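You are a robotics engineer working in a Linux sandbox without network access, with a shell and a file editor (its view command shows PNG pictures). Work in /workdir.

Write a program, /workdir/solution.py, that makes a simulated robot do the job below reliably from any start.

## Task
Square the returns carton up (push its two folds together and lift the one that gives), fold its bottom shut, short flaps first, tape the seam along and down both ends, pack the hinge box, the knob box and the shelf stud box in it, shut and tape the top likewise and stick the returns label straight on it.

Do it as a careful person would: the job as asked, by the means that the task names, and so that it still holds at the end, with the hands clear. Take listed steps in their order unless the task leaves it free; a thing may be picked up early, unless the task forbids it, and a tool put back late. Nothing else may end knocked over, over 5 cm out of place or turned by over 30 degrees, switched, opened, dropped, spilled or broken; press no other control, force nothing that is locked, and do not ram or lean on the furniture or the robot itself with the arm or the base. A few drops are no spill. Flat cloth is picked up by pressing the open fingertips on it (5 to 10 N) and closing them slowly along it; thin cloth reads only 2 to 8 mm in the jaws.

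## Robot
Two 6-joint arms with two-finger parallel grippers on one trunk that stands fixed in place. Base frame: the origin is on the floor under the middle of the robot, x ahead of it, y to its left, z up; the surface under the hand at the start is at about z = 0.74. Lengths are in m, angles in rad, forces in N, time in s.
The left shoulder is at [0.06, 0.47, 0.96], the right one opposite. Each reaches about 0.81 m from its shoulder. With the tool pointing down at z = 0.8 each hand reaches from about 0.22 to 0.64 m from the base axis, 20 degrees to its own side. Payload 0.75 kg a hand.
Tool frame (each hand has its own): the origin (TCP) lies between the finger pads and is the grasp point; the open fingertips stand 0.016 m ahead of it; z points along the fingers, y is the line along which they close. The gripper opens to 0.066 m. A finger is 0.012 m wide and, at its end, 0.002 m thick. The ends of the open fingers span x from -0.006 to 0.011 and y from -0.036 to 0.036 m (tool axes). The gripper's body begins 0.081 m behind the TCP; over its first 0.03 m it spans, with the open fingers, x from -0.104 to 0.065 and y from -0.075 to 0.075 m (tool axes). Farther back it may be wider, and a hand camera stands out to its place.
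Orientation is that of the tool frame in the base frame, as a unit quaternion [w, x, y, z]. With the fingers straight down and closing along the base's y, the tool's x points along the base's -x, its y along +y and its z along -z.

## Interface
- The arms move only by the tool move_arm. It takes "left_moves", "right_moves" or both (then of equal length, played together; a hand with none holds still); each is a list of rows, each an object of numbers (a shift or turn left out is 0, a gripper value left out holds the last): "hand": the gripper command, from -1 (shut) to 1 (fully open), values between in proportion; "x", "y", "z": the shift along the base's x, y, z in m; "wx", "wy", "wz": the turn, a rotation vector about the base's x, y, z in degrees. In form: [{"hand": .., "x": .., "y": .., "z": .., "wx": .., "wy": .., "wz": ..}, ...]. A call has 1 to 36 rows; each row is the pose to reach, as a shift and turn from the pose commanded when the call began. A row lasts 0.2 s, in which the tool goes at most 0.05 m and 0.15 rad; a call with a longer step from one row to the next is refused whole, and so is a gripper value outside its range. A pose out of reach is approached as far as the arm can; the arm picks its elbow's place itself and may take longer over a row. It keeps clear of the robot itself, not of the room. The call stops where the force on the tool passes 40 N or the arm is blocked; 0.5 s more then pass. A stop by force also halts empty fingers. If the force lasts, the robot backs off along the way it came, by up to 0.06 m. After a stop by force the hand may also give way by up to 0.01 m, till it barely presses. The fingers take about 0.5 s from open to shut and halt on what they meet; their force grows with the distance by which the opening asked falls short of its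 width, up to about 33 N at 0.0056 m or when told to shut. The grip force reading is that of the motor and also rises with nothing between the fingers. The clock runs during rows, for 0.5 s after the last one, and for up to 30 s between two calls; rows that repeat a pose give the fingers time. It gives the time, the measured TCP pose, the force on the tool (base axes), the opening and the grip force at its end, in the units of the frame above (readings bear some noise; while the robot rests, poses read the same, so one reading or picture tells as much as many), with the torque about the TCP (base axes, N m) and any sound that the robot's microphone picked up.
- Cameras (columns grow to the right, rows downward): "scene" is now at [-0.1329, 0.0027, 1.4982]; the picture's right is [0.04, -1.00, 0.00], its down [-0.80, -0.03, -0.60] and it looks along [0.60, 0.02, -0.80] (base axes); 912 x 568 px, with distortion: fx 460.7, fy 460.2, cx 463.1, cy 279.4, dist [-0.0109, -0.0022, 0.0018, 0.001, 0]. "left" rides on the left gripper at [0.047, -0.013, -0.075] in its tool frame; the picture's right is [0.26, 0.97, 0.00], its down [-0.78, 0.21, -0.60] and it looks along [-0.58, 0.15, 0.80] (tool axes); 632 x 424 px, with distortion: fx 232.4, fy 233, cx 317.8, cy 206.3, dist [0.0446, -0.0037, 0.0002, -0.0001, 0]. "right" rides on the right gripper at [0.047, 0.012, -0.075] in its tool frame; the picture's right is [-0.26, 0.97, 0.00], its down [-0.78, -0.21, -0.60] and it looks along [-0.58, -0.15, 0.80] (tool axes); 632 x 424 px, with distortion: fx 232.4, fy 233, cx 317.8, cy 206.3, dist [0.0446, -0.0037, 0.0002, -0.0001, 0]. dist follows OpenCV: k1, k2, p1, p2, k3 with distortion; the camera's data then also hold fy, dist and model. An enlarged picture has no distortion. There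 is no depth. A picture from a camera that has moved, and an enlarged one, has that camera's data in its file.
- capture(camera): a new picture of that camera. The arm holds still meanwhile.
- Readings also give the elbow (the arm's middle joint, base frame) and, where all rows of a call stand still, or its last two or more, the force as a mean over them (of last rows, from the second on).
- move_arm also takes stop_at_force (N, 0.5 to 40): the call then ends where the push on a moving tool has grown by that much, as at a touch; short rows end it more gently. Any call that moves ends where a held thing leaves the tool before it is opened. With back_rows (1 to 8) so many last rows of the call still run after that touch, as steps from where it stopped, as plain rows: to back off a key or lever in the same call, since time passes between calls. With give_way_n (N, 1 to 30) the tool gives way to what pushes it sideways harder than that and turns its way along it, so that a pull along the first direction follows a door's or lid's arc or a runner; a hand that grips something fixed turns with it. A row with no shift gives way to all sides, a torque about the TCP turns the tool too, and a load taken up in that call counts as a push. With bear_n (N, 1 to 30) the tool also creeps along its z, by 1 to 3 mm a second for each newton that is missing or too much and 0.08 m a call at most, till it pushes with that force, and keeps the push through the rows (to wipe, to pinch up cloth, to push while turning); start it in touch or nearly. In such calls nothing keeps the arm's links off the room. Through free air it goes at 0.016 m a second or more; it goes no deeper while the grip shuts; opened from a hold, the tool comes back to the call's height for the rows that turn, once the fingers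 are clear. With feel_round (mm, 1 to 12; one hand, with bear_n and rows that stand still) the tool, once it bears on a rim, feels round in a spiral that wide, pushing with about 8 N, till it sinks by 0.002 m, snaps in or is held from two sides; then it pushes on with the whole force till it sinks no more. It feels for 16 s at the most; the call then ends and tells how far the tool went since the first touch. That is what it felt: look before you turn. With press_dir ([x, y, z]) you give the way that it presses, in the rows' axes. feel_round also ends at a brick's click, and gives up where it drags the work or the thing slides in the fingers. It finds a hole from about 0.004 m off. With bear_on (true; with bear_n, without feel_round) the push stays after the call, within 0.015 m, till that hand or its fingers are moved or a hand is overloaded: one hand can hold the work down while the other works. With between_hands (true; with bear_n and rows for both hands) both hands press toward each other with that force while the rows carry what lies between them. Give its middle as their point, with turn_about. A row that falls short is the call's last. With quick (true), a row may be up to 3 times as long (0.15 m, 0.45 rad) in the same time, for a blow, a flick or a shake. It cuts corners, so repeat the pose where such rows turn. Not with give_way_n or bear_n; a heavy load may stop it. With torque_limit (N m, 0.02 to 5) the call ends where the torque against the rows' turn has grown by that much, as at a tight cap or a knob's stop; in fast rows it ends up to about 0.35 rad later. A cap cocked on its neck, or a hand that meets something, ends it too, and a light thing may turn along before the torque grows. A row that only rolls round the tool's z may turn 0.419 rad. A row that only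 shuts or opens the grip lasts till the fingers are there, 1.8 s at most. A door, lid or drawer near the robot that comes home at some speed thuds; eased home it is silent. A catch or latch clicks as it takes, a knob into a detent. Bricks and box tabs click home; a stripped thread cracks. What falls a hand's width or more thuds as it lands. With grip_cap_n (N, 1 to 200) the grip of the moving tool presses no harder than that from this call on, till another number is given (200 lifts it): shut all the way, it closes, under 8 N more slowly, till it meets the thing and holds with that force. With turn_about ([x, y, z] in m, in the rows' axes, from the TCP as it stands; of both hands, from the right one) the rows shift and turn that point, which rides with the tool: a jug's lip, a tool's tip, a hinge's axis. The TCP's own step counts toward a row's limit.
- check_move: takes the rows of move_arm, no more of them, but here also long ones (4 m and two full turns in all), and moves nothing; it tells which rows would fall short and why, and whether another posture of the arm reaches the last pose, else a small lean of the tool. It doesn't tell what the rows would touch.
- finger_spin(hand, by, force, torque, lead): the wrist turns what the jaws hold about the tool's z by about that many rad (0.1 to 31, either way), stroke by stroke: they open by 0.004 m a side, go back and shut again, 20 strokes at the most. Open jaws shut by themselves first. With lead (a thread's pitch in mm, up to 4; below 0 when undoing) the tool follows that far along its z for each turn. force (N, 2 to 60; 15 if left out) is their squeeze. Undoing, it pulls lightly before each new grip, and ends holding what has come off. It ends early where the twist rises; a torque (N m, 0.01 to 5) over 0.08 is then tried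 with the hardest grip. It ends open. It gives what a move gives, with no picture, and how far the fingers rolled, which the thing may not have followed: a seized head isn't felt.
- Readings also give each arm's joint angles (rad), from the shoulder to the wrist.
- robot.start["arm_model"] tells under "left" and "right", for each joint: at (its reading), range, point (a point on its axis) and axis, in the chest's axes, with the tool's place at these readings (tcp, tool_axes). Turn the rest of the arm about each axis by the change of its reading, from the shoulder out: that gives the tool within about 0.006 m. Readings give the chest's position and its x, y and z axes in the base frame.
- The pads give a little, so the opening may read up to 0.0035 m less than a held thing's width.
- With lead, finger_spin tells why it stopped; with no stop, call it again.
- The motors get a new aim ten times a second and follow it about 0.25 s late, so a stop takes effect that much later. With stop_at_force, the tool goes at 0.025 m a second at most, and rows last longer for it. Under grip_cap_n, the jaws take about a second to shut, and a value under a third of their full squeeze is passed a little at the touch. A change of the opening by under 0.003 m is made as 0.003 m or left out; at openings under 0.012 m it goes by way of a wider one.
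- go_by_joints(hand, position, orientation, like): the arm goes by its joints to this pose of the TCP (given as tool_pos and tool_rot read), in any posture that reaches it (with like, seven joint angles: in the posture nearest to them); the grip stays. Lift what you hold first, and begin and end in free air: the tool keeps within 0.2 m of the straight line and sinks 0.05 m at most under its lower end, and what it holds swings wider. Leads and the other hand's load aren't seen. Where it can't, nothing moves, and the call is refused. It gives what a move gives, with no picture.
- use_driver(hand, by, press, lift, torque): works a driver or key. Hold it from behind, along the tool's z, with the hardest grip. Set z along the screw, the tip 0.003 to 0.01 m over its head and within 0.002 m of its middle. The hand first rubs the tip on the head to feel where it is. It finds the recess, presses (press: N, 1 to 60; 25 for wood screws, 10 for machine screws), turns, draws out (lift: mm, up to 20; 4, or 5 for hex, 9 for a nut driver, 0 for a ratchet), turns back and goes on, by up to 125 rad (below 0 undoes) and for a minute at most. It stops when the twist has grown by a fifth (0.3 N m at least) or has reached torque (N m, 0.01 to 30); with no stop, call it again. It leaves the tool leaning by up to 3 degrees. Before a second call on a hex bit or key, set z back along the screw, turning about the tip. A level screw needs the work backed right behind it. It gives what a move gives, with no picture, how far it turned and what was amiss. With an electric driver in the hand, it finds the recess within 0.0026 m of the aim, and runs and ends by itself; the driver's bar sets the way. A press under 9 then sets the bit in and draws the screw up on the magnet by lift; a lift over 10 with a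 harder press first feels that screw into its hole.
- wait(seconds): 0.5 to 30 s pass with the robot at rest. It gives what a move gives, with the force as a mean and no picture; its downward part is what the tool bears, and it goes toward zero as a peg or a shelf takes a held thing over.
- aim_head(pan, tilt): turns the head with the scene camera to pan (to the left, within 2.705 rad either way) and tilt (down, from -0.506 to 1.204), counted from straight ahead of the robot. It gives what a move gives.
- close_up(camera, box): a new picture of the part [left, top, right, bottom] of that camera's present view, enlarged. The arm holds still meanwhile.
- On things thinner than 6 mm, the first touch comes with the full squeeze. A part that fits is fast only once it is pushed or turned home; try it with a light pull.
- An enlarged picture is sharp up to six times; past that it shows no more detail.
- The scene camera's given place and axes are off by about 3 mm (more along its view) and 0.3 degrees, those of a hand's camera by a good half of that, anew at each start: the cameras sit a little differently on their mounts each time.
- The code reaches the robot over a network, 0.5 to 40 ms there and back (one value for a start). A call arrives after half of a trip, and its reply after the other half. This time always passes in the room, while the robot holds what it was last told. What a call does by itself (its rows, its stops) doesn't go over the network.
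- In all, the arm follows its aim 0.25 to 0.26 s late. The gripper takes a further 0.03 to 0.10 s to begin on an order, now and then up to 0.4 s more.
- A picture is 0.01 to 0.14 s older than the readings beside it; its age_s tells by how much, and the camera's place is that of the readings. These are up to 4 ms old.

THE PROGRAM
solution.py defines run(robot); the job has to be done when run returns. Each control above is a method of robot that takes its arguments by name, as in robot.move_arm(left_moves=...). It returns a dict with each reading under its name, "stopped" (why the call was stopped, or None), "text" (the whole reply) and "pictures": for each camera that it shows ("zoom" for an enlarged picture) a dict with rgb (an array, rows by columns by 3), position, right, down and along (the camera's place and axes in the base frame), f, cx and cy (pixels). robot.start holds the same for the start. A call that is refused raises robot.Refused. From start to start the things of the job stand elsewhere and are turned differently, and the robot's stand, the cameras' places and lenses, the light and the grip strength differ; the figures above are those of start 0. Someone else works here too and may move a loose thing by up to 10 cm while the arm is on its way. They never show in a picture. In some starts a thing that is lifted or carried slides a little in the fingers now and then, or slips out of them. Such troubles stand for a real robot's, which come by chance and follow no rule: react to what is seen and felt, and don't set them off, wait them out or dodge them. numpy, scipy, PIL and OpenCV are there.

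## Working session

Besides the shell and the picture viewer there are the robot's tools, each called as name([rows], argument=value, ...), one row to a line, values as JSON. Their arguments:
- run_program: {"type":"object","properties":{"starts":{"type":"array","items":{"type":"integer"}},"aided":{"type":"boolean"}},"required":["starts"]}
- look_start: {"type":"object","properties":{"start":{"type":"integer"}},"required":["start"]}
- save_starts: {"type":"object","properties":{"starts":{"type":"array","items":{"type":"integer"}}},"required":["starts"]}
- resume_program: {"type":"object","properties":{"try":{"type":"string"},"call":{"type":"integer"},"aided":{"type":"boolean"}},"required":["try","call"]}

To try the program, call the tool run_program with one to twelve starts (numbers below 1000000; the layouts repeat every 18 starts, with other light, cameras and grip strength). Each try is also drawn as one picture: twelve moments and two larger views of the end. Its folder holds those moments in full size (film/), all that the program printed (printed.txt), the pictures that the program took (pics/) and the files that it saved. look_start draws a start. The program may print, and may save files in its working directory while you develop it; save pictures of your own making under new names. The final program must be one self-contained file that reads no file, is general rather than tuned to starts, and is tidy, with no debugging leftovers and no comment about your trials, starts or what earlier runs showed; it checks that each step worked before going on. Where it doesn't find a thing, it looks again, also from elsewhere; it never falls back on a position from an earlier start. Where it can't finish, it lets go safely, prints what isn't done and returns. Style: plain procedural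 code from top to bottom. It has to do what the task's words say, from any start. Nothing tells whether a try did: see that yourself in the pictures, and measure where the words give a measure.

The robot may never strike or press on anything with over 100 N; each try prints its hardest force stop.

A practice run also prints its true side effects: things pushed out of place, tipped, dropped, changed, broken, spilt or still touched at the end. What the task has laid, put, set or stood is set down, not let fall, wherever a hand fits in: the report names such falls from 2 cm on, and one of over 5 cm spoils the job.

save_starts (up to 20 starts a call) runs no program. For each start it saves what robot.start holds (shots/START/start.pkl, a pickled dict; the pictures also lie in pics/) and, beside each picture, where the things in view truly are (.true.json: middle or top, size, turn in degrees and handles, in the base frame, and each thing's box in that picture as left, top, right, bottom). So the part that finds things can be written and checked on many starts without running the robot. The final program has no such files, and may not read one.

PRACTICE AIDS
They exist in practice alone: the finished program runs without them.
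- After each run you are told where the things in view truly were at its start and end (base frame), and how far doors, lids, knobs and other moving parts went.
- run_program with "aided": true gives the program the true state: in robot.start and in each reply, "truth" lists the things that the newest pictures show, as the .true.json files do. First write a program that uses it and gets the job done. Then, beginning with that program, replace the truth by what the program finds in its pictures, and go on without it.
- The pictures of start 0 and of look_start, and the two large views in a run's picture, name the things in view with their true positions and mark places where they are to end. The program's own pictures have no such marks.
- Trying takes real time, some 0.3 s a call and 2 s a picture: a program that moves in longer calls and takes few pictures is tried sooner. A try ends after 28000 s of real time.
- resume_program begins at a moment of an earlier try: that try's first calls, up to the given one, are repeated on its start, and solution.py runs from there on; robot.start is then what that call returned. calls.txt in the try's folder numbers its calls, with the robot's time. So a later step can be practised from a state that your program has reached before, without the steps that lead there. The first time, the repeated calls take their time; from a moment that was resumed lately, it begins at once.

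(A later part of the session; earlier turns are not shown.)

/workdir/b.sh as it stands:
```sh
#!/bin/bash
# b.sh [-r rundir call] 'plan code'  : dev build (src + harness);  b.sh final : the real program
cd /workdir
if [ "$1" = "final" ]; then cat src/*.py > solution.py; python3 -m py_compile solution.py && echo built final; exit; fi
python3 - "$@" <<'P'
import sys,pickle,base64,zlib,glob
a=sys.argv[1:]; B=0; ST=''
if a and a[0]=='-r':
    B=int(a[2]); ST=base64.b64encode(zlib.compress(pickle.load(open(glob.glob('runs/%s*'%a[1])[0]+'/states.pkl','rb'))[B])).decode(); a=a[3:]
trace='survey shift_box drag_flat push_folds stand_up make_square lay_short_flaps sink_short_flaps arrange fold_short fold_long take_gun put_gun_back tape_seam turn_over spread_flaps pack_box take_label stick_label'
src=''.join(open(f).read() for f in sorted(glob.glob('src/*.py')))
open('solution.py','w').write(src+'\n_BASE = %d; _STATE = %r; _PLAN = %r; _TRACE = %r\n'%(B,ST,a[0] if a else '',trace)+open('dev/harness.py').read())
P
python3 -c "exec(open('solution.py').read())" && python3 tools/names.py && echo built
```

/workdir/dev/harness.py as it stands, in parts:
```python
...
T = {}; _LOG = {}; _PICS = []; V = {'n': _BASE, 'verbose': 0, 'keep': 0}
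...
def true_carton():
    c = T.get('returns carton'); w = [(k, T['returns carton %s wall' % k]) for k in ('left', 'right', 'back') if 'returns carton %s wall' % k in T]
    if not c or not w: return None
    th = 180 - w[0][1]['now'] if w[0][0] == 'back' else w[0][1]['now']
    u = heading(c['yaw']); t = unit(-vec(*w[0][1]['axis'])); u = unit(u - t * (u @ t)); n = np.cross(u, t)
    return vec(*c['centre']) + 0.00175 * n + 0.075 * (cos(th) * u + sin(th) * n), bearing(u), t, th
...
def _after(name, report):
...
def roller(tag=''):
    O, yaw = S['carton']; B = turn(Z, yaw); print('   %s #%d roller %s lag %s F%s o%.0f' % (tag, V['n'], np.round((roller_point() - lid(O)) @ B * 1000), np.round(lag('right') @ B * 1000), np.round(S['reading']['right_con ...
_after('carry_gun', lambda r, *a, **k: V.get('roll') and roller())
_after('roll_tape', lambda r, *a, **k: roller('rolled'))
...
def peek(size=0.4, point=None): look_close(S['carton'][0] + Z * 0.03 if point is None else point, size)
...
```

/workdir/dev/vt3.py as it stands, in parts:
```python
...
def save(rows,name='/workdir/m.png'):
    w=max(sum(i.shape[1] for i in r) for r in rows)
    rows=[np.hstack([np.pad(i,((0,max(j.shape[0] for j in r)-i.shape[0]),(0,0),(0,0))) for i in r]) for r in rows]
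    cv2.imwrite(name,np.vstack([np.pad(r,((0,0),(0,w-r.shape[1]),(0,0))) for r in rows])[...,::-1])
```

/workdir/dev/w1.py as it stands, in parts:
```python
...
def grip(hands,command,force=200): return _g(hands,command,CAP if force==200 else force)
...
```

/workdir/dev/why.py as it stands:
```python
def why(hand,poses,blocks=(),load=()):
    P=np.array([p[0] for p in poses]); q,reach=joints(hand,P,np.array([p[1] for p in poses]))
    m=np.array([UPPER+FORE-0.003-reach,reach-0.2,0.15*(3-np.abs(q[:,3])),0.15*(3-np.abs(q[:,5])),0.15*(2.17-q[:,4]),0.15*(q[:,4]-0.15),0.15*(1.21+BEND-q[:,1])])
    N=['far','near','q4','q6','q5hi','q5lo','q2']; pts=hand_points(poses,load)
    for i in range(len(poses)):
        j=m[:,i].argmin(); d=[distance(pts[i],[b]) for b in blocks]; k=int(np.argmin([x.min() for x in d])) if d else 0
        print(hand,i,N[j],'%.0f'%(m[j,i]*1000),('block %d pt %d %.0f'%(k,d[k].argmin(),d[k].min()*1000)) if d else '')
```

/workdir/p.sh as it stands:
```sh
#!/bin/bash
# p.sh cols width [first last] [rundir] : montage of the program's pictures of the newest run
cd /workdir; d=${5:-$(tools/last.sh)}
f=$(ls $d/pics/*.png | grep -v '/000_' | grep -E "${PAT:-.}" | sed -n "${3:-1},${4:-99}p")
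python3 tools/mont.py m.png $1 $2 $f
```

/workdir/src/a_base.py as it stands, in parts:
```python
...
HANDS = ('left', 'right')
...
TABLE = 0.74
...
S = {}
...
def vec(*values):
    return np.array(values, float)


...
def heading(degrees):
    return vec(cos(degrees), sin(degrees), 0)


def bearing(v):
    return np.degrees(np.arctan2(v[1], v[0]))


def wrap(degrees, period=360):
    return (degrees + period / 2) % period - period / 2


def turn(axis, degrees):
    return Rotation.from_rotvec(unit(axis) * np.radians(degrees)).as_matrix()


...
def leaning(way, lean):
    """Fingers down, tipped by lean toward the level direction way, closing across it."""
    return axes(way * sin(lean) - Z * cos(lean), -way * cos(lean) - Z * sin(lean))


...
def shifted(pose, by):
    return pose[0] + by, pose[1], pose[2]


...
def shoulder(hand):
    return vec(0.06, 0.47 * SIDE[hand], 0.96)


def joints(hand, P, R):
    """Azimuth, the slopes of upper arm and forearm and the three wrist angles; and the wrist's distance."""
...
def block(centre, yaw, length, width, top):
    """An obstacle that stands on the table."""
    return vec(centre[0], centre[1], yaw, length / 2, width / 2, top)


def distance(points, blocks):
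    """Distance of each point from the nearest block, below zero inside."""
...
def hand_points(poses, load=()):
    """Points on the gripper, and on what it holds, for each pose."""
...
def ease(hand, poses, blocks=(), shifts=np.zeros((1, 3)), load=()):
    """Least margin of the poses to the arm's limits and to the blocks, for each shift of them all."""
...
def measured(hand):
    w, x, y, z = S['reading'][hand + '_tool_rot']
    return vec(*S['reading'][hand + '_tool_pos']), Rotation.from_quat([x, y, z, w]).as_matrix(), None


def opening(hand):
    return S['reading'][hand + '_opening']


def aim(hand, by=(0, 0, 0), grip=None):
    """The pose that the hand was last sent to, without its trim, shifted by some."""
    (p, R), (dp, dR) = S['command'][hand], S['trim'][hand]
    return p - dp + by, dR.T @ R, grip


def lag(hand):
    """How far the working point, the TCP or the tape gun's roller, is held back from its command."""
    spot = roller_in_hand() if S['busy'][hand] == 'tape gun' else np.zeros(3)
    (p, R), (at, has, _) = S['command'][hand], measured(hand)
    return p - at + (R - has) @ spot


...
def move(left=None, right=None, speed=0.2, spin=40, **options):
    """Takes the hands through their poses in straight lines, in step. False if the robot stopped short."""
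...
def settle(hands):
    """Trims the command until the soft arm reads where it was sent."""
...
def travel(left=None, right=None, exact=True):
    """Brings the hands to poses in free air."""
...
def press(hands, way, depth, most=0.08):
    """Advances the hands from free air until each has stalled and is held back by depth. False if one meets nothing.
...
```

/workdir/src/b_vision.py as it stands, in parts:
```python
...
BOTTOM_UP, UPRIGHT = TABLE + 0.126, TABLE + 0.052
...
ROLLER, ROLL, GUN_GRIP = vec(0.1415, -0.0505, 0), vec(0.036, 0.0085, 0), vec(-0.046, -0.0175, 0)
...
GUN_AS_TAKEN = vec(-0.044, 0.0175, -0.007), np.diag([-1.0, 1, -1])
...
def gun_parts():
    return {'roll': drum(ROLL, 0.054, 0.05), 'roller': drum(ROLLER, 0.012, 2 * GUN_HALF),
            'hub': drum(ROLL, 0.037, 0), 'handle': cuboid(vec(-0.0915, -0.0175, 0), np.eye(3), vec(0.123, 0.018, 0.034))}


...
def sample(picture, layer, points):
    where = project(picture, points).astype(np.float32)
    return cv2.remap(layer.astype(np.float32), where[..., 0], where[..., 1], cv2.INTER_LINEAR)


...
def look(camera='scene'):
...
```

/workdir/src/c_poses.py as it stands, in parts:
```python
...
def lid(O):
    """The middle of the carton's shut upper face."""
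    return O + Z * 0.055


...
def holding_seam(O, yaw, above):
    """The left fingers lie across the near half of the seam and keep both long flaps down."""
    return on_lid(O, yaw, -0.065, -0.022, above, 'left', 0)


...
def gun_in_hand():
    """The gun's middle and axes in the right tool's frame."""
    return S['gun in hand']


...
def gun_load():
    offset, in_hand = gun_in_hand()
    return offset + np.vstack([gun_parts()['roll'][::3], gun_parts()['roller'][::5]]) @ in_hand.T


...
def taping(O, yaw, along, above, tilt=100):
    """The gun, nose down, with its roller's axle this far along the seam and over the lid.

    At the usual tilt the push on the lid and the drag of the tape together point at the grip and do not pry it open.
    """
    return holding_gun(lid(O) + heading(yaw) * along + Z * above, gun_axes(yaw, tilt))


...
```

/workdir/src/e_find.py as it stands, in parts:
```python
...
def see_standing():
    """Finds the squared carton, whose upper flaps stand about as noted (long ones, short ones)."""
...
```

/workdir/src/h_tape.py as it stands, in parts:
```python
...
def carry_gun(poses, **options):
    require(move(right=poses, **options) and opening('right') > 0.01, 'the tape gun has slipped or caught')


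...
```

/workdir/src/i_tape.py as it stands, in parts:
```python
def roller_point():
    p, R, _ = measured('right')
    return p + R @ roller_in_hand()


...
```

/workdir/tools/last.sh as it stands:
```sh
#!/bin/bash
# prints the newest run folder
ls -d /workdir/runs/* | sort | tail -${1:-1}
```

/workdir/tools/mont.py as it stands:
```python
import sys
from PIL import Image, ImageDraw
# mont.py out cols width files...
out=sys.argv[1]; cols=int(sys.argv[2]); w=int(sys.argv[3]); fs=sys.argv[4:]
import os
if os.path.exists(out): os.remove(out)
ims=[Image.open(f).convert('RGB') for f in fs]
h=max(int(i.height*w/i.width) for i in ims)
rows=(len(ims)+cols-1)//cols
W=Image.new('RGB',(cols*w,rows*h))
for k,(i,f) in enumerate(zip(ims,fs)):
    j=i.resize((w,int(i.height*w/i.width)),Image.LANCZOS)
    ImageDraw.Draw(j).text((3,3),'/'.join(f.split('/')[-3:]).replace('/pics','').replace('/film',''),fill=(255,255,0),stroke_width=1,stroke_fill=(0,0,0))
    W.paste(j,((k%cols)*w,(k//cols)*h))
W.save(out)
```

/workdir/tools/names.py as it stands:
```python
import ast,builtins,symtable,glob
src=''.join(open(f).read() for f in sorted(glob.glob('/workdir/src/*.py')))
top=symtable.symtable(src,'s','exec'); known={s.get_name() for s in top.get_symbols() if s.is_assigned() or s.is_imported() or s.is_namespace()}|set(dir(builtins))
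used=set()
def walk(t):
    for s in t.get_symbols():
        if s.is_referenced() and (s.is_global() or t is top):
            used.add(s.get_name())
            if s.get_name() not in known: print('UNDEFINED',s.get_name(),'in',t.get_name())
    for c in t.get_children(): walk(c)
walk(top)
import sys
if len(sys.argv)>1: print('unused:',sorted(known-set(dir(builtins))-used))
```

View /workdir/m.png

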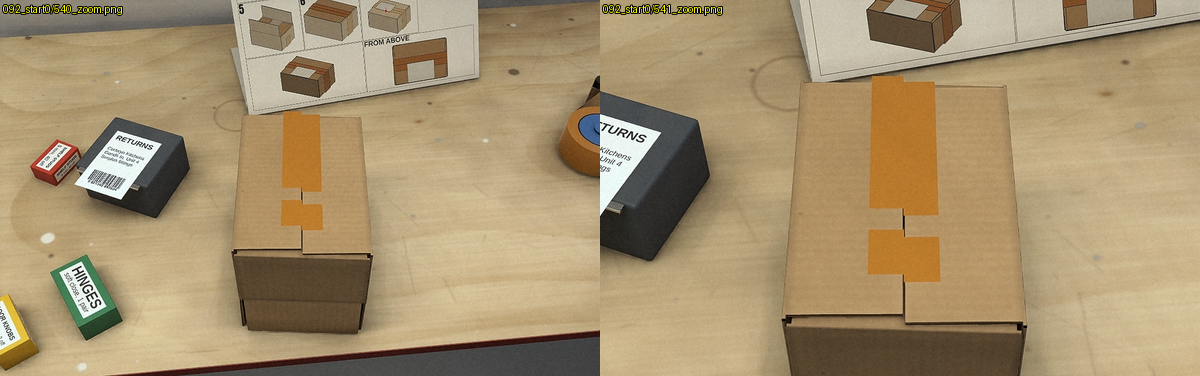

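```bash
cd /workdir && cat dev/pl3.py | head -40; cat > dev/g6.py <<'P'
import glob,types
exec(''.join(open(f).read() for f in sorted(glob.glob('src/*.py'))))
np.set_printoptions(precision=2,suppress=True,linewidth=200)
S['gun in hand']=GUN_AS_TAKEN
robot=[block((-0.1, 0), 0, 0.57, 1.4, 0.83)]+[block(shoulder(hand), 0, 0.14, 0.14, 1.0) for hand in HANDS]+[block(X,0,4,4,TABLE)]
load=np.vstack([gun_load(), GUN_AS_TAKEN[0]+gun_parts()['handle']@GUN_AS_TAKEN[1].T])
for z in (BOTTOM_UP,UPRIGHT):
  for tilt in (10,20,30):
    print('z',z,'tilt',tilt)
    for C in ((0.34,-0.06),(0.38,-0.06),(0.42,-0.06),(0.38,-0.16)):
        row=[]
        for yaw in range(-30,61,10):
            O=vec(*C,z); poses=[taping(O,yaw,a,b,tilt) for a,b in ((-0.15,0.0),(-0.12,-0.045))]
            row.append('%4.0f/%3.0f'%(ease('right',poses)[0]*1000,distance(hand_points(poses,load),robot).min()*1000))
        print('  ',C,' '.join(row))
O=vec(0.38,-0.06,UPRIGHT)
for yaw in (-20,0,20,40): print(yaw,joints('right',*taping(O,yaw,-0.13,-0.04,20)[:2]))
P
python3 dev/g6.py
```

```text
import pickle,time,sys
exec(''.join(open('/workdir/src/'+f).read() for f in ('a_base.py','b_vision.py','c_poses.py','d_places.py'))+open('dev/why.py').read())
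np.set_printoptions(precision=3,suppress=True,linewidth=190)
ROBOT=[block((-0.1, 0), 0, 0.57, 1.4, 0.83)] + [block(shoulder(hand), 0, 0.14, 0.14, 1.0) for hand in HANDS]
L=pickle.load(open('dev/layouts.pkl','rb'))
def scene(l):
    c,a=l['label']; B={'robot':ROBOT,'leaflet':l['leaflet'],'feeder':[block(c+heading(a)*0.026,a,0.12,0.118,0.815),block(c,a,0.114,0.076,0.815)]}
    o,R=lying_gun(*l['gun']); y=l['gun'][2]
    B['gun']=[block(o+R@ROLL,y,0.1,0.1,0.8),block(o+R@vec(-0.09,-0.0175,0),y,0.13,0.024,0.79),block(o+R@vec(0.11,-0.035,0),y,0.09,0.06,0.8)]
    S['near edge']=l['near']; S['left edge']=l['left']; S['blocks']=B
if __name__=='__main__':
  for k in map(int,sys.argv[1:]) if sys.argv[1:] else range(18):
    l=L[k]; scene(l); here=vec(*l['flat'][:2],0); s='%2d'%k; t0=time.time()
    for n,needs,yaws in (('sq',to_square,(-90,-80,-100)),('st',to_stand,[-90]),('sh',to_fold_short,[-90]),('tO',to_turn(BOTTOM_UP,False),[0]),('B',to_shut(BOTTOM_UP),SEAM_YAWS),('tB',to_turn(BOTTOM_UP,True),[0]),('P',to_pack,SEAM_YAWS),('tU',to_turn(UPRIGHT,True),[0]),('T',to_tape(UPRIGHT),SEAM_YAWS),('L',to_label,SEAM_YAWS)):
        here,yaw,m=choose(needs,yaws,here,obstacles()); s+=' %s %2.0f,%3.0f,%d:%2.0f'%(n,here[0]*100,here[1]*100,yaw,m*1000)
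    print(s,'%.1fs'%(time.time()-t0))
z 0.866 tilt 10
   (0.34, -0.06)   40/ 32   40/ 32   34/ 32   -9/ 32  -35/ 32  -74/  3  -75/ -2  -36/ 22   22/ -4   23/ -4
   (0.38, -0.06)   40/ 32   40/ 32   10/ 32  -16/ 32  -32/ 32  -57/  3  -43/ 21    2/ 34   38/ -4   14/ 17
   (0.42, -0.06)   40/ 32   30/ 32  -13/ 32    4/ 32  -20/ 32  -31/ 16   -8/ 42   40/ 46   31/ 17    6/ 57
   (0.38, -0.16)   40/ 32   32/ 32  -27/ 32  -80/ 17 -125/-44 -115/-31  -63/-21    1/-34   19/-24   -1/ 17
z 0.866 tilt 20
   (0.34, -0.06)   40/ 50   40/ 47   28/ 46  -19/ 46  -25/ 45  -57/  6  -53/  6  -16/ 29   35/ 22   12/ 12
   (0.38, -0.06)   40/ 60   40/ 60    3/ 60  -15/ 60  -20/ 57  -38/  6  -22/ 28   20/ 43   29/ 34    5/ 43
   (0.42, -0.06)   40/ 60   26/ 60  -21/ 60   17/ 60   -6/ 57  -12/ 25   12/ 57   40/ 60   23/ 54   -3/ 79
   (0.38, -0.16)   40/ 60   26/ 60  -30/ 60  -77/ 17 -103/-38  -91/-12  -44/-19   15/ -1    5/ -1  -14/ 41
z 0.866 tilt 30
   (0.34, -0.06)   40/ 49   40/ 46   19/ 45   -9/ 47  -14/ 45  -33/ 21  -25/ 34   10/ 35   29/ 41    4/ 57
   (0.38, -0.06)   40/ 82   40/ 78   -8/ 77    3/ 76   -2/ 65  -12/ 30    5/ 50   40/ 52   23/ 74   -2/ 77
   (0.42, -0.06)   40/ 87   18/ 87  -13/ 87   37/ 87   15/ 66   13/ 49   38/ 78   40/ 83   18/ 96   -9/109
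   (0.38, -0.16)   40/ 82   22/ 78  -28/ 58  -65/ 17  -75/-17  -60/  3  -18/ -8   13/ 24   -5/ 44  -24/ 69
z 0.792 tilt 10
   (0.34, -0.06)   40/-42   40/-42   31/-42  -10/-42  -30/-42  -68/-42  -68/-42  -31/-32   26/ -7   40/-23
   (0.38, -0.06)   40/-42   40/-42    9/-42  -16/-42  -27/-42  -51/-42  -37/-32    6/-18   40/ -5   40/ 17
   (0.42, -0.06)   40/-42   27/-42  -14/-42    2/-42  -15/-32  -27/-32   -3/-22   40/ 13   40/ 17   28/ 48
   (0.38, -0.16)   40/-42   40/-42  -13/-42  -73/-42 -114/-44 -106/-42  -57/-32    5/-53   40/-43   29/ 17
z 0.792 tilt 20
   (0.34, -0.06)   40/-14   40/-14   24/-14  -19/-14  -33/-14  -67/-14  -62/-14  -24/-12   32/  6   40/-14
   (0.38, -0.06)   40/-14   40/-14    1/-14  -16/-14  -27/-14  -46/-14  -30/-11   14/  6   40/  8   30/ 26
   (0.42, -0.06)   40/-14   21/-14  -21/-14   12/-14  -13/-14  -20/ -3    5/  6   40/ 25   40/ 31   19/ 50
   (0.38, -0.16)   40/-14   35/-14  -23/-14  -81/-14 -118/-43 -104/-28  -53/-19    9/-30   40/-30   17/ 26
z 0.792 tilt 30
   (0.34, -0.06)   40/ 10   40/  6   14/  5  -11/  6  -29/ 11  -54/ 11  -45/ 11   -7/ 13   40/ 26   30/ 17
   (0.38, -0.06)   40/ 13   33/ 13   -9/ 13   -2/ 13  -19/ 13  -31/ 11  -12/ 13   31/ 34   40/ 33   21/ 42
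   (0.42, -0.06)   40/ 13   13/ 13  -15/ 13   26/ 13   -2/ 13   -3/ 13   23/ 36   40/ 50   37/ 50   11/ 50
   (0.38, -0.16)   40/ 13   22/ 13  -29/ 13  -80/ 13 -106/-40  -87/-23  -38/-11   21/ -6   28/  4    6/ 42
-20 (array([ 1.64,  0.78,  2.75, -2.7 ,  1.21, -1.39]), np.float64(0.33471339640847975))
0 (array([ 1.45,  0.67,  3.04,  3.02,  1.47, -1.21]), np.float64(0.22637169495724094))
20 (array([ 0.86,  0.66,  3.21,  2.08,  1.6 , -1.28]), np.float64(0.17934166678499935))
40 (array([ 0.32,  0.68,  3.01,  1.2 ,  1.62, -1.1 ]), np.float64(0.2389400355010313))
```

```bash
cd /workdir && cat dev/glib.py | cut -c1-260; cat dev/e45.py dev/e46.py | cut -c1-300; python3 - <<'P'
import pickle
P=pickle.load(open('/workdir/runs/090_start0/pics.pkl','rb'))
for p in P[-3:]: print(p[0], p[2].get('blue tape gun'))
P
```

```text
from scipy.optimize import least_squares
GA=-0.046
ROLLER=A(0.1415,-0.0505,0)
def gun_true():
    g=truth('blue tape gun'); c=np.array(g['centre']); d=c-np.array(g['handles'][0]); p,Rt=pose('right')
    R0=Rt@S.get('G0',DOWN)
    def f(v):
        R=Rot.from_rotvec(v).as_matrix()@R0
        return np.r_[(R@A(0.093,0.0175,0)-d)/0.0007,(np.degrees(np.arccos(R[2,2]))-g['tilt'])/0.4,((np.degrees(np.arctan2(R[1,0],R[0,0]))-g['yaw']+180)%360-180)/0.4*np.hypot(R[0,0],R[1,0]),v*2]
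    R=Rot.from_rotvec(least_squares(f,A(.01,.01,.01)).x).as_matrix()@R0
    return c+R@ROLLER,R
def learn_grip():
    P,R=gun_true(); p,Rt=pose('right'); S['grip']=(Rt.T@(P-p),Rt.T@R)
def gun_rot(tilt,h=X):
    t=np.radians(tilt); a=h*np.cos(t)-Z*np.sin(t); b=h*np.sin(t)+Z*np.cos(t)
    return np.column_stack([a,b,np.cross(a,b)])
def gun_at(P,R,g=None):
    o,Rg=S['grip']; Rt=R@Rg.T
    return (np.asarray(P,float)-Rt@o,Rt,g)
def gun(P,tilt,h=X,g=None): return gun_at(P,gun_rot(tilt,h),g)
def gt(tag=''):
    if truth('blue tape gun'):
        p,Rt=pose('right'); P,R=gun_true()
        print(tag,'#%d'%callno(),'roller',np.round(P,3),'tilt %.0f side %.0f head %.0f'%(np.degrees(np.arctan2(-R[2,0],R[2,1])),np.degrees(np.arcsin(R[2,2])),np.degrees(np.arctan2(R[0,2],-R[1,2]))),'slip',np.round(np.degrees(Rot.from_matrix(Rt.T@R@S.get('G0',D
    for n,t in truth().items():
        if 'tape' in n and 'gun' not in n: print(t)
def pick_gun(lean=30,ga=-0.036,z=0.746):
    g=truth('blue tape gun'); c=np.array(g['centre']); Rg=rot(Z,g['yaw']); P=c+Rg@A(ga,-0.0175,0); P[2]=z; R=Rg@ori(X,lean); S['G0']=R.T@Rg
    reach(right=tip(P+Z*0.06,R,0.4,A(0.002,0,0.016))); move(right=rel('right',-Z*0.06),v=0.06); brief('at')
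    move(right=[(None,None,-1)]*7,grip_cap_n=S.get('gcap',200)); gt('grip'); learn_grip(); print(S['r']['right_grip_force'])
    Q=A(0,-0.010,-0.029); Q0=c+Rg@(ROLLER+Q); R1=gun_rot(40,rot(Z,-30)@X); rv=Rot.from_matrix(R1@Rg.T).as_rotvec(); pts=[]
    for s in np.linspace(0.1,0.7,7):
        R=Rot.from_rotvec(rv*s).as_matrix()@Rg; pts.append(gun_at(Q0-R@Q+Z*0.004,R))
    move(right=pts,w=0.4); gt('rolled')
    move(right=gun_at(Q0+A(-0.05,0.03,0.1),R1),w=0.4); gt('up')
def rp(tag=''):
    P,R=gun_true(); O,u,n,t,T=carton(); p,Rt=pose('right')
    print(tag,'u %.3f n %.3f z %.3f tilt %.0f'%((P-O)@u,(P-O)@n,P[2],np.degrees(np.arctan2(-R[2,0],R[2,1]))),S['r']['right_contact_force'],np.round((p-S['cmd']['right'][0])*1000),'slip',np.round(np.degrees(Rot.from_matrix(Rt.T@R@S.get('G0',DOWN).T).as_rotvec()
def put_gun(c,yaw):
    Rg=rot(Z,yaw); Q=A(0,-0.010,-0.029); Q0=c+Rg@(ROLLER+Q); R1=gun_rot(40,rot(Z,-30)@X); rv=Rot.from_matrix(R1@Rg.T).as_rotvec(); pts=[]
    move(right=gun_at(Q0+A(-0.05,0.03,0.1),R1),w=0.5); look_truth(); learn_grip(); gt('over')
    for s in np.linspace(0.7,0.0,8):
        R=Rot.from_rotvec(rv*s).as_matrix()@Rg; pts.append(gun_at(Q0-R@Q+Z*0.006,R))
    move(right=pts[:1],v=0.08,w=0.4); gt('nose'); move(right=pts[1:],w=0.4); gt('down')
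    move(right=[(None,None,0.3)]*3); gt('open'); move(right=rel('right',Z*0.1)); print(truth('blue tape gun'),S['r'].get('sound'))
def wall_normal():
    O,u,n,t,T=carton(); e=np.cos(np.radians(T))*u+np.sin(np.radians(T))*n; h=unit(np.cross(e,Z)); return h*np.sign(h[0])
def wp(tag,h):
    P,R=gun_true(); O,u,n=upright(); p,Rt=pose('right')
    print(tag,'u %.3f n %.3f z %.3f tilt %.0f skew %.1f side %.1f'%((P-O)@u,(P-O)@n,P[2],np.degrees(np.arctan2(-R[2,0],R[2,1])),np.degrees(np.arcsin(R[:,2]@h)),np.degrees(np.arcsin(R[2,2]))),S['r']['right_contact_force'],np.round((p-S['cmd']['right'][0])*1000)
def run(robot):
    init(robot); look_truth(); O,u,n=upright(); top=O[2]+0.055; C=A(O[0],O[1],top); near=C-u*0.1135; h=wall_normal()
    for cap,tilt,over in ((20,30,0.02),(20,30,0.035),(200,41,0.028),(200,32,0.028)):
        move(right=[(None,None,-1)]*3,grip_cap_n=cap)
        move(right=gun(near-u*0.03+Z*0.004,tilt,h),v=0.08); look_truth(); learn_grip(); move(right=gun(near-u*0.03+Z*0.004,tilt,h)); wp('free',h)
        move(right=gun(near+u*(over-0.012)-Z*0.004,tilt,h),v=0.04); wp('in %s'%((cap,tilt,over),),h)
        move(right=gun(near+u*(over-0.012)-Z*0.025,tilt,h),v=0.03); wp('down',h)
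        move(right=[gun(near-u*0.03-Z*0.02,tilt,h),gun(near-u*0.03+Z*0.05-n*0.05,42,h),gun(near+u*0.03+Z*0.06-n*0.12,45,h)],v=0.1); zoom(near,0.1,pic=snap())
        move(right=gun(near-u*0.03+Z*0.05,38,h))
def run(robot):
    init(robot); look_truth(); O,u,n=upright(); top=O[2]+0.055; C=A(O[0],O[1],top)
    move(right=[(None,None,-1)]*3,grip_cap_n=200)
    for s,side,o in ((-0.099,7,0),(-0.055,7,-0.015),(-0.011,7,0.012),(0.033,7,-0.03)):
        R=rot(u,-side)@gun_rot(55,u); P=C+u*s+n*o+Z*0.035
        for i in range(2):
            look_truth(); learn_grip(); move(right=gun_at(P,R)); Q,_=gun_true()
        move(right=rel('right',P-Q)); move(right=rel('right',-Z*0.05),v=0.05); wp('press %s'%((s,side,o),),u)
        move(right=rel('right',-u*0.008),v=0.04); wp('   ',u); move(right=rel('right',Z*0.06))
    move(right=gun(C+Z*0.06-n*0.2,55,u)); zoom(C,0.2,pic=snap())
413 {'name': 'blue tape gun', 'centre': [0.513, -0.07, 1.105], 'size': [0.307, 0.125, 0.058], 'yaw': -180.0, 'tilt': 90, 'foot_top_z': [0.943, 1.268], 'handles': [[0.513, -0.069, 1.2]]}
426 {'name': 'blue tape gun', 'centre': [0.513, -0.07, 1.06], 'size': [0.307, 0.125, 0.058], 'yaw': 168.0, 'tilt': 92, 'foot_top_z': [0.897, 1.224], 'handles': [[0.514, -0.073, 1.155]]}
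448 {'name': 'blue tape gun', 'centre': [0.594, -0.08, 0.969], 'size': [0.307, 0.125, 0.058], 'yaw': 165.0, 'tilt': 93, 'foot_top_z': [0.802, 1.136], 'handles': [[0.608, -0.087, 1.063]]}
```

```bash
cd /workdir && python3 - <<'P'
s=open('dev/harness.py').read()
s=s.replace("_after('carry_gun',",'''def true_gun():
    from scipy.optimize import least_squares
    g = T['blue tape gun']; c = vec(*g['centre']); d = c - g['handles'][0]; R0 = measured('right')[1] @ gun_in_hand()[1]
    def f(v):
        R = Rotation.from_rotvec(v).as_matrix() @ R0
        return np.r_[(R @ vec(0.093, 0.0175, 0) - d) / 0.0007, (np.degrees(np.arccos(R[2, 2])) - g['tilt']) / 0.4, wrap(bearing(R[:, 0]) - g['yaw']) / 0.4 * np.hypot(R[0, 0], R[1, 0]), v * 8]
    R = Rotation.from_rotvec(least_squares(f, vec(.01, .01, .01)).x).as_matrix() @ R0
    return c + R @ ROLLER, R
def truly(tag=''):
    c = true_carton(); s = ''
    if c and 'blue tape gun' in T:
        B = turn(Z, wrap(c[1], 180)); P, R = true_gun(); s = 'TRUE %s t%.0f sw%.0f' % (np.round((P - lid(c[0])) @ B * 1000), np.degrees(np.arctan2(-R[2, 0], (R[:, 0] @ B)[0])), np.degrees(np.arcsin((R[:, 0] @ B)[1]))) + ' C%s %.0f' % (np.round((c[0] - S['carton'][0]) @ B * 1000)[:2], wrap(c[1] - S['carton'][1], 180))
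    O, yaw = S['carton']; B = turn(Z, yaw)
    print('   %s #%d %s lag%s F%s M%.2f o%.1f %s' % (tag, V['n'], np.round((roller_point() - lid(O)) @ B * 1000).astype(int), np.round(lag('right') @ B * 1000).astype(int), np.round(S['reading']['right_contact_force'] @ B).astype(int), S['reading']['right_ft_torque'] @ B[:, 1], opening('right') * 1000, s))
_after('carry_gun',''',1)
s=s.replace("V.get('roll') and roller())","V.get('roll') and truly())")
open('dev/harness.py','w').write(s)
P
cat > dev/w2.py <<'P'
V["keep"]=1
def hold(): travel(left=holding_seam(*S['carton'], 0.025)); press(['left'], -Z, 0.022); S['busy']['left']='seam'
def wall(cap,tilt,deep,quick=False):
    print('wall',cap,tilt,deep,quick)
    O,yaw=S['carton']; u=heading(yaw); n=heading(yaw+90); grip(['right'],-1,cap)
    carry_gun(taping(O,yaw,0.145,0.05,tilt),speed=0.1); carry_gun(taping(O,yaw,0.145,0.002,tilt),speed=0.1); settle(['right']); truly('hover')
    if quick: carry_gun(aim('right',-u*(0.02+deep)+Z*0.005+n*0.005),speed=0.25); truly('in')
    else:
      for k in range(int(round((0.02+deep)/0.01))):
        miss=lid(O)-roller_point()
        carry_gun(aim('right',-u*0.01+n*0.6*(miss@n)+Z*0.5*miss[2]),speed=0.05); k>1 and truly('in')
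    for k in range(12):
        miss=lid(O)-Z*0.04-roller_point()
        if miss[2]>-0.004: break
        carry_gun(aim('right',n*0.6*(miss@n)+Z*max(miss[2],-0.014)),speed=0.05); k%2 and truly('down')
    carry_gun([taping(O,yaw,0.15,-0.035,tilt),taping(O,yaw,0.15,0.07,95),shifted(taping(O,yaw,0.08,0.08,95),-n*0.15)],speed=0.1)
    move(left=aim("left", Z * 0.07)); S["busy"]["left"]=None
    way=heading(yaw-75); R=leaning(way,70)@turn(Z,180*0); travel(left=(lid(O)+u*0.19+n*0.11+Z*0.0,leaning(way,48),1),exact=False)
    p=look('left'); pts=np.array([[lid(O)+u*0.1135+n*b-Z*d for b in np.linspace(-0.04,0.04,20)] for d in np.linspace(0.008,0.05,10)])
    got=sample(p,p['orange'],pts).mean(); print('  orange',got); see_standing()
    return got>0.1
P
./b.sh -r 090 429 "$(cat dev/w2.py)
nudge(['left'],-Z*0.006)
for v in ((21,105,0.05),(21,105,0.03,True),(27,100,0.03),(200,100,0.03)):
    if wall(*v): break
    hold(); travel(right=taping(*S['carton'],0.07,0.06))"
```

```text
built
```

resume_program(try="090_start0", call=429, aided=true)

```text
start 0: the program ran to its end; ended at 712 s after 122 calls; force stops 0; side effects: rt carton is still touched; rt carton back bottom is still touched; rt carton front bottom is still touched; rt gun is still touched; picture: runs/093_start0/film.png
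truly, at the start (base frame, m): returns carton middle [0.375, -0.132, 0.742], turned -90.0 degrees; hinge box middle [0.338, 0.208, 0.759], turned -56.0 degrees; returns carton inside top [0.331, -0.133, 0.818], turned -90.0 degrees; knob box middle [0.325, 0.058, 0.759], turned 24.0 degrees; shelf stud box middle [0.531, 0.038, 0.754], turned 117.0 degrees; returns label middle [0.523, 0.204, 0.815], turned -117.0 degrees; returns carton left wall middle [0.375, -0.097, 0.748], turned to 2.0 degrees (shut 90.0, open 0.0); returns carton left bottom flap middle [0.29, -0.098, 0.748], turned to 0.0 degrees (shut 90.0, open 0.0); returns carton front bottom flap middle [0.287, -0.133, 0.742], turned to 0.0 degrees (shut 90.0, open 0.0); label feeder middle [0.546, 0.193, 0.777], turned -117.0 degrees; returns carton left top flap middle [0.46, -0.097, 0.748], turned to 0.0 degrees (shut 90.0, open 0.0); returns carton front top flap middle [0.464, -0.132, 0.742], turned to 0.0 degrees (shut 90.0, open 0.0); returns carton back wall middle [0.376, -0.282, 0.751], turned to 178.0 degrees (shut 90.0, open 0.0); returns carton back bottom flap middle [0.288, -0.283, 0.751], turned to 0.0 degrees (shut 90.0, open 0.0); returns carton back top flap middle [0.465, -0.282, 0.751], turned to 0.0 degrees (shut 90.0, open 0.0)
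truly, at the end (base frame, m): returns carton middle [0.39, 0.018, 0.866], turned 174.0 degrees; hinge box middle [0.337, 0.245, 0.759], turned -151.0 degrees; returns carton inside top [0.382, -0.058, 0.911], turned 174.0 degrees; knob box middle [0.294, 0.341, 0.759], turned -150.0 degrees; shelf stud box middle [0.593, 0.322, 0.754], turned 149.0 degrees; returns label middle [0.523, 0.204, 0.815], turned -117.0 degrees; returns carton right bottom flap middle [0.305, -0.051, 0.912], turned to 91.7 degrees (shut 90.0, open 0.0); returns carton back bottom flap middle [0.371, -0.096, 0.917], turned to 90.4 degrees (shut 90.0, open 0.0); blue tape gun middle [0.525, -0.064, 1.094], turned 139.0 degrees; returns carton front bottom flap middle [0.386, -0.02, 0.917], turned to 90.1 degrees (shut 90.0, open 0.0); returns carton right wall middle [0.267, -0.046, 0.866], turned to 87.4 degrees (shut 90.0, open 0.0); returns carton back wall middle [0.367, -0.134, 0.866], turned to 92.6 degrees (shut 90.0, open 0.0); returns carton left bottom flap middle [0.452, -0.065, 0.911], turned to 93.1 degrees (shut 90.0, open 0.0); returns carton right top flap middle [0.267, -0.045, 0.781], turned to -1.1 degrees (shut 90.0, open 0.0); returns carton back top flap middle [0.367, -0.132, 0.778], turned to 3.0 degrees (shut 90.0, open 0.0); returns carton left wall middle [0.49, -0.071, 0.866], turned to 87.4 degrees (shut 90.0, open 0.0)
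truly, parts that move: returns carton left wall turns from 90 (shut) to 0 (open) degrees: 2 at the start, 2 to 87.4 on the way, 87.4 at the end; returns carton left bottom flap turns from 90 (shut) to 0 (open) degrees: 0 at the start, 0 to 93.1 on the way, 93.1 at the end; returns carton front bottom flap turns from 90 (shut) to 0 (open) degrees: 0 at the start, 0 to 90.4 on the way, 90.1 at the end; returns carton left top flap turns from 90 (shut) to 0 (open) degrees: 0 at the start, -1.2 to 0 on the way, -1.2 at the end; returns carton front top flap turns from 90 (shut) to 0 (open) degrees: 0 at the start, -1.4 to 0 on the way, -1.3 at the end; returns carton back wall turns from 90 (shut) to 0 (open) degrees: 178 at the start, 92.6 to 178 on the way, 92.6 at the end; returns carton back bottom flap turns from 90 (shut) to 0 (open) degrees: 0 at the start, 0 to 90.4 on the way, 90.4 at the end; returns carton back top flap turns from 90 (shut) to 0 (open) degrees: 0 at the start, 0 to 3 on the way, 3 at the end
4 [ 90   0 -15] lag[-15  15  21] F[ 6  1 -2] M-0.62 o24.6 TRUE [126.   0. -32.] t91 sw1 C[5. 2.] 0
   down #446 [ 90   0 -38] lag[-15  15  16] F[ 4  0 -1] M-0.65 o24.6 TRUE [125.   2. -55.] t91 sw1 C[5. 2.] 0
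  orange 0.0
   carton #451 [ 0.38  -0.057] -6.6 [] m0.97 err [ 0. -2.] -0.6  th87.4 bb=90 fb=90 lb=93 rb=92 
wall 21 105 0.03 True
   hover #468 [144   0   1] lag[ 0  7 23] F[-7 -4 -4] M0.01 o21.8 TRUE [146.  22. -10.] t104 sw6 C[-0. -0.] 1
   in #469 [107  -3  -8] lag[-13  15  36] F[10  4 -5] M-0.46 o22.8 TRUE [124.  24. -24.] t99 sw7 C[-0. -0.] 1
   down #471 [108   1 -17] lag[-13  13  17] F[ 3  0 -2] M-0.39 o22.8 TRUE [126.  28. -32.] t98 sw7 C[-0. -0.] 1
   down #473 [106   0 -40] lag[-12  13  16] F[ 3  0 -3] M-0.43 o23.0 TRUE [127.  26. -56.] t97 sw7 C[-1. -0.] 1
  orange 0.0153125
   carton #478 [ 0.38  -0.057] -6.5 [] m0.97 err [ 0. -2.] -0.5  th87.4 bb=90 fb=90 lb=93 rb=92 
wall 27 100 0.03 False
   hover #493 [145   1   3] lag[ 4  2 16] F[ 0  0 -3] M0.10 o21.6 TRUE [146.  27.  -9.] t100 sw7 C[-1. -1.] 1
   in #496 [124  -4  -4] lag[-5 10 37] F[ 9  3 -4] M-0.28 o21.6 TRUE [127.  22. -17.] t100 sw6 C[-1. -1.] 1
   in #497 [122  -6  -1] lag[-13  14  36] F[10  3 -5] M-0.46 o21.8 TRUE [127.  19. -14.] t99 sw6 C[-1. -1.] 1
   in #498 [116  -5   1] lag[-17  17  35] F[10  2 -4] M-0.62 o22.0 TRUE [126.  23. -13.] t97 sw6 C[-1. -1.] 1
   down #500 [116   0 -10] lag[-17  15  17] F[ 5  0 -1] M-0.60 o22.0 TRUE [126.  27. -23.] t95 sw7 C[-1. -1.] 1
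   down #502 [115   0 -37] lag[-16  15  17] F[ 4  0 -2] M-0.50 o22.2 TRUE [127.  27. -49.] t95 sw7 C[-1. -1.] 1
  orange 0.0
   carton #507 [ 0.38  -0.057] -6.6 [] m0.97 err [ 0. -3.] -0.6  th87.4 bb=90 fb=90 lb=93 rb=92 
wall 200 100 0.03 False
   hover #523 [144   0  -2] lag[ 5  3 26] F[-2  0 -4] M0.03 o21.6 TRUE [144.  25. -14.] t100 sw7 C[-0.  1.] 1
   in #526 [124  -4  -2] lag[-5  9 37] F[ 8  4 -5] M-0.33 o21.6 TRUE [125.  23. -14.] t100 sw6 C[-0. -0.] 1
   in #527 [122  -6  -1] lag[-13  13  37] F[10  3 -5] M-0.52 o21.6 TRUE [126.  19. -14.] t99 sw6 C[-0. -0.] 1
   in #528 [119  -6   0] lag[-20  17  37] F[11  3 -4] M-0.70 o21.8 TRUE [125.  21. -13.] t98 sw7 C[-0. -0.] 1
   down #530 [118  -1 -11] lag[-19  17  20] F[ 5 -1 -3] M-0.64 o21.8 TRUE [126.  25. -24.] t96 sw7 C[-1. -1.] 1
   down #532 [117   0 -36] lag[-19  16  16] F[ 5  0 -2] M-0.70 o21.8 TRUE [127.  26. -49.] t95 sw7 C[-1. -1.] 1
  orange 0.058828127
   carton #538 [ 0.38  -0.058] -6.6 [] m0.97 err [-0. -2.] -0.6  th87.4 bb=90 fb=90 lb=93 rb=92
```

```bash
cd /workdir && PAT='left' ./p.sh 4 420 1 4
```

```text
(no output)
```

View /workdir/m.png

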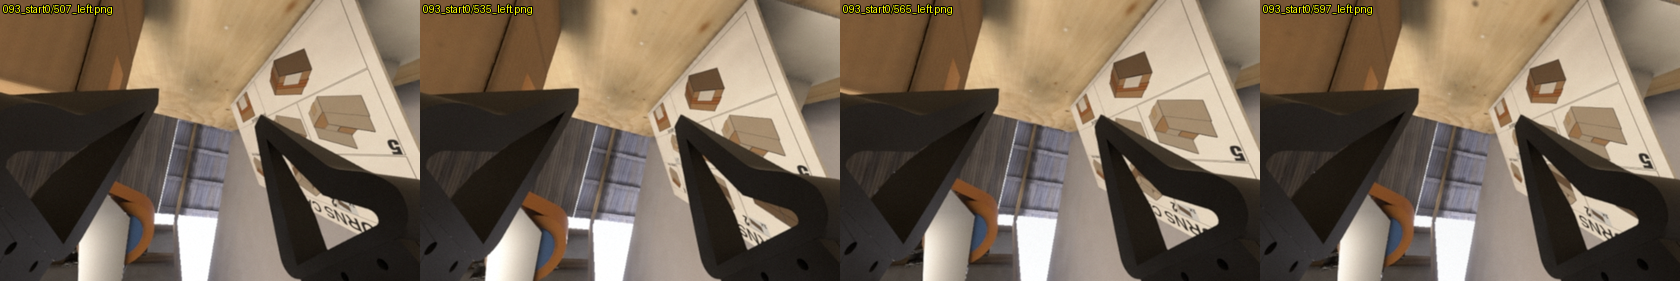

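```bash
cd /workdir && head -9 runs/093_start0/printed.txt | cut -c1-150; python3 - <<'P'
from PIL import Image
im=Image.open('/workdir/runs/093_start0/pics/507_left.png').crop((60,0,300,200)).resize((720,600),Image.LANCZOS).rotate(180); im.save('/workdir/m.png')
P
```

```text
wall 21 105 0.05 False
   hover #435 [144  -1   1] lag[ 0  6 22] F[-6 -4 -4] M-0.01 o21.8 TRUE [139.  -5.  -2.] t106 sw-1 C[5. 2.] 0
   in #438 [125  -4  -4] lag[-10  11  38] F[10  3 -5] M-0.40 o21.8 TRUE [125.  -6. -11.] t104 sw-0 C[5. 2.] 0
   in #439 [118  -4   0] lag[-14  13  36] F[11  3 -4] M-0.50 o22.4 TRUE [125.  -6. -10.] t102 sw-0 C[5. 2.] 0
   in #440 [109  -3   2] lag[-14  14  34] F[10  4 -5] M-0.54 o23.0 TRUE [125.  -5. -11.] t99 sw-0 C[5. 2.] 0
   in #441 [99 -1  1] lag[-15  14  34] F[11  3 -4] M-0.55 o23.8 TRUE [125.  -3. -16.] t96 sw-0 C[5. 2.] 0
   in #442 [92 -1  1] lag[-17  15  33] F[10  3 -5] M-0.56 o24.6 TRUE [126.  -2. -18.] t93 sw-0 C[5. 2.] 0
   down #444 [ 90   0 -15] lag[-15  15  21] F[ 6  1 -2] M-0.62 o24.6 TRUE [126.   0. -32.] t91 sw1 C[5. 2.] 0
   down #446 [ 90   0 -38] lag[-15  15  16] F[ 4  0 -1] M-0.65 o24.6 TRUE [125.   2. -55.] t91 sw1 C[5. 2.] 0
```

View /workdir/m.png

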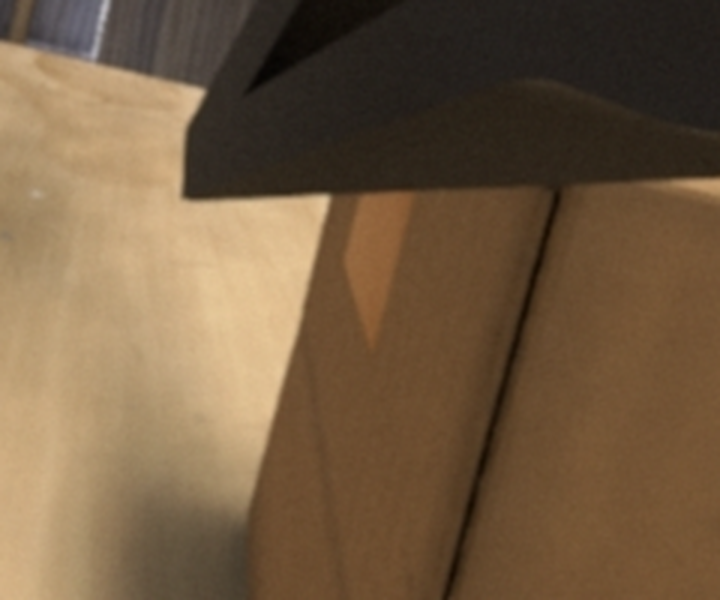

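```bash
cd /workdir && cat > dev/w2.py <<'P'
V["keep"]=1
def hold(): travel(left=holding_seam(*S['carton'], 0.025)); press(['left'], -Z, 0.018); S['busy']['left']='seam'
def learn():
    P,R=true_gun(); p,Rt,_=measured('right'); S['gun in hand']=Rt.T@(P-R@ROLLER-p),Rt.T@R
def wall(cap,tilt,deep,z0,z1):
    print('wall',cap,tilt,deep,z0,z1)
    O,yaw=S['carton']; u=heading(yaw); n=heading(yaw+90); grip(['right'],-1,cap)
    carry_gun(taping(O,yaw,0.145,0.05,tilt),speed=0.1); peek(0.4,roller_point()+Z*0.1); learn()
    carry_gun([taping(O,yaw,0.145,0.04,tilt),taping(O,yaw,0.145,z0+0.01,tilt)],speed=0.1); settle(['right'])
    for k in range(int(round((0.02+deep)/0.012))):
        miss=lid(O)+Z*z0-roller_point()
        carry_gun(aim('right',-u*0.012+n*0.6*(miss@n)+Z*0.5*miss[2]),speed=0.05)
    truly('in')
    for k in range(12):
        miss=lid(O)+Z*z1-roller_point()
        if miss[2]*np.sign(z1-z0)<0.004: break
        carry_gun(aim('right',n*0.6*(miss@n)+Z*np.clip(miss[2],-0.014,0.014)-u*0.003),speed=0.05)
    truly('end')
    carry_gun([taping(O,yaw,0.15,z1,tilt),taping(O,yaw,0.15,0.07,95),shifted(taping(O,yaw,0.08,0.08,95),-n*0.1)],speed=0.1)
    move(left=aim("left", Z * 0.07)); S["busy"]["left"]=None
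    way=heading(yaw-75); travel(left=(lid(O)+u*0.2+n*0.11+Z*0.05,leaning(way,40),1),exact=False)
    p=look('left'); pts=np.array([[lid(O)+u*0.1135+n*b-Z*d for b in np.linspace(-0.04,0.04,20)] for d in np.linspace(0.004,0.06,10)])
    see_standing()
P
./b.sh -r 090 429 "$(cat dev/w2.py)
V['quiet']=1
for cap in (15,17,19):
  for v in ((105,0.055,0.0,-0.03),(88,0.055,-0.035,-0.005)):
    wall(cap,*v); hold(); travel(right=taping(*S['carton'],0.07,0.06))"
```

```text
built
```

resume_program(try="090_start0", call=429, aided=true)

```text
start 0: the program ran to its end; ended at 598 s after 21 calls; force stops 0; side effects: rt gun is still touched; picture: runs/094_start0/film.png
truly, at the start (base frame, m): returns carton middle [0.375, -0.132, 0.742], turned -90.0 degrees; hinge box middle [0.338, 0.208, 0.759], turned -56.0 degrees; returns carton inside top [0.331, -0.133, 0.818], turned -90.0 degrees; knob box middle [0.325, 0.058, 0.759], turned 24.0 degrees; shelf stud box middle [0.531, 0.038, 0.754], turned 117.0 degrees; returns label middle [0.523, 0.204, 0.815], turned -117.0 degrees; returns carton left wall middle [0.375, -0.097, 0.748], turned to 2.0 degrees (shut 90.0, open 0.0); returns carton left bottom flap middle [0.29, -0.098, 0.748], turned to 0.0 degrees (shut 90.0, open 0.0); returns carton front bottom flap middle [0.287, -0.133, 0.742], turned to 0.0 degrees (shut 90.0, open 0.0); label feeder middle [0.546, 0.193, 0.777], turned -117.0 degrees; returns carton left top flap middle [0.46, -0.097, 0.748], turned to 0.0 degrees (shut 90.0, open 0.0); returns carton front top flap middle [0.464, -0.132, 0.742], turned to 0.0 degrees (shut 90.0, open 0.0); returns carton back wall middle [0.376, -0.282, 0.751], turned to 178.0 degrees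 (shut 90.0, open 0.0); returns carton back bottom flap middle [0.288, -0.283, 0.751], turned to 0.0 degrees (shut 90.0, open 0.0); returns carton back top flap middle [0.465, -0.282, 0.751], turned to 0.0 degrees (shut 90.0, open 0.0)
truly, at the end (base frame, m): returns carton middle [0.391, 0.021, 0.866], turned 174.0 degrees; hinge box middle [0.337, 0.245, 0.759], turned -151.0 degrees; returns carton inside top [0.382, -0.055, 0.911], turned 174.0 degrees; knob box middle [0.294, 0.341, 0.759], turned -150.0 degrees; shelf stud box middle [0.593, 0.322, 0.754], turned 149.0 degrees; returns label middle [0.523, 0.204, 0.815], turned -117.0 degrees; blue tape gun middle [0.507, -0.16, 1.151], turned 103.0 degrees; returns carton left bottom flap middle [0.452, -0.062, 0.911], turned to 93.1 degrees (shut 90.0, open 0.0); returns carton left wall middle [0.49, -0.068, 0.866], turned to 87.4 degrees (shut 90.0, open 0.0); returns carton front bottom flap middle [0.386, -0.017, 0.917], turned to 90.3 degrees (shut 90.0, open 0.0); returns carton left top flap middle [0.491, -0.068, 0.782], turned to -1.2 degrees (shut 90.0, open 0.0); returns carton back bottom flap middle [0.371, -0.093, 0.917], turned to 90.4 degrees (shut 90.0, open 0.0); returns carton front top flap middle [0.391, 0.021, 0.778], turned to -0.8 degrees (shut 90.0, open 0.0); returns carton back wall middle [0.367, -0.131, 0.866], turned to 92.6 degrees (shut 90.0, open 0.0); returns carton right bottom flap middle [0.305, -0.048, 0.912], turned to 91.7 degrees (shut 90.0, open 0.0); label feeder middle [0.546, 0.193, 0.777], turned -117.0 degrees
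truly, parts that move: returns carton left wall turns from 90 (shut) to 0 (open) degrees: 2 at the start, 2 to 87.4 on the way, 87.4 at the end; returns carton left bottom flap turns from 90 (shut) to 0 (open) degrees: 0 at the start, 0 to 93.1 on the way, 93.1 at the end; returns carton front bottom flap turns from 90 (shut) to 0 (open) degrees: 0 at the start, 0 to 90.3 on the way, 90.3 at the end; returns carton left top flap turns from 90 (shut) to 0 (open) degrees: 0 at the start, -1.2 to 0 on the way, -1.2 at the end; returns carton front top flap turns from 90 (shut) to 0 (open) degrees: 0 at the start, -0.8 to 0 on the way, -0.8 at the end; returns carton back wall turns from 90 (shut) to 0 (open) degrees: 178 at the start, 92.6 to 178 on the way, 92.6 at the end; returns carton back bottom flap turns from 90 (shut) to 0 (open) degrees: 0 at the start, 0 to 90.4 on the way, 90.4 at the end; returns carton back top flap turns from 90 (shut) to 0 (open) degrees: 0 at the start, 0 to 0.9 on the way, 0.7 at the end
wall 15 105 0.055 0.0 -0.03
   in #441 [74  1  7] lag[ 1  4 20] F[6 3 0] M0.27 o21.8 TRUE [67. -6. 10.] t105 sw1 C[5. 3.] 0
   end #445 [ 62   0 -27] lag[2 3 2] F[2 1 5] M0.84 o26.8 TRUE [  9. -15.   9.] t121 sw0 C[5. 3.] 0
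   SHORT #448 left hand out of reach, approached as far as the arm can: row 6 (row 6: the arm is stretched; short by 0.011 m and 0.017 rad)
Traceback (most recent call last):
  File "solution.py", line 1912, in run
    exec(_PLAN, globals())
    ~~~~^^^^^^^^^^^^^^^^^^
  File "<string>", line 27, in <module>
  File "<string>", line 21, in wall
  File "solution.py", line 383, in travel
    raise RuntimeError('an arm was stopped on its way')
RuntimeError: an arm was stopped on its way

   at error #449 l[ 0.539 -0.004  0.958] lag[ 1 -1 14] F[-4  3 -1] o66 r[ 0.497 -0.167  1.206] lag[ 1  1 26] F[ 6  1 -3] o22
MARK 449 error t=598 real=36 O[ 0.38  -0.055  0.866] y174.0 t[-0. -0. -1.] th87.4 bb=90 fb=90 lb=93 rb=92
```

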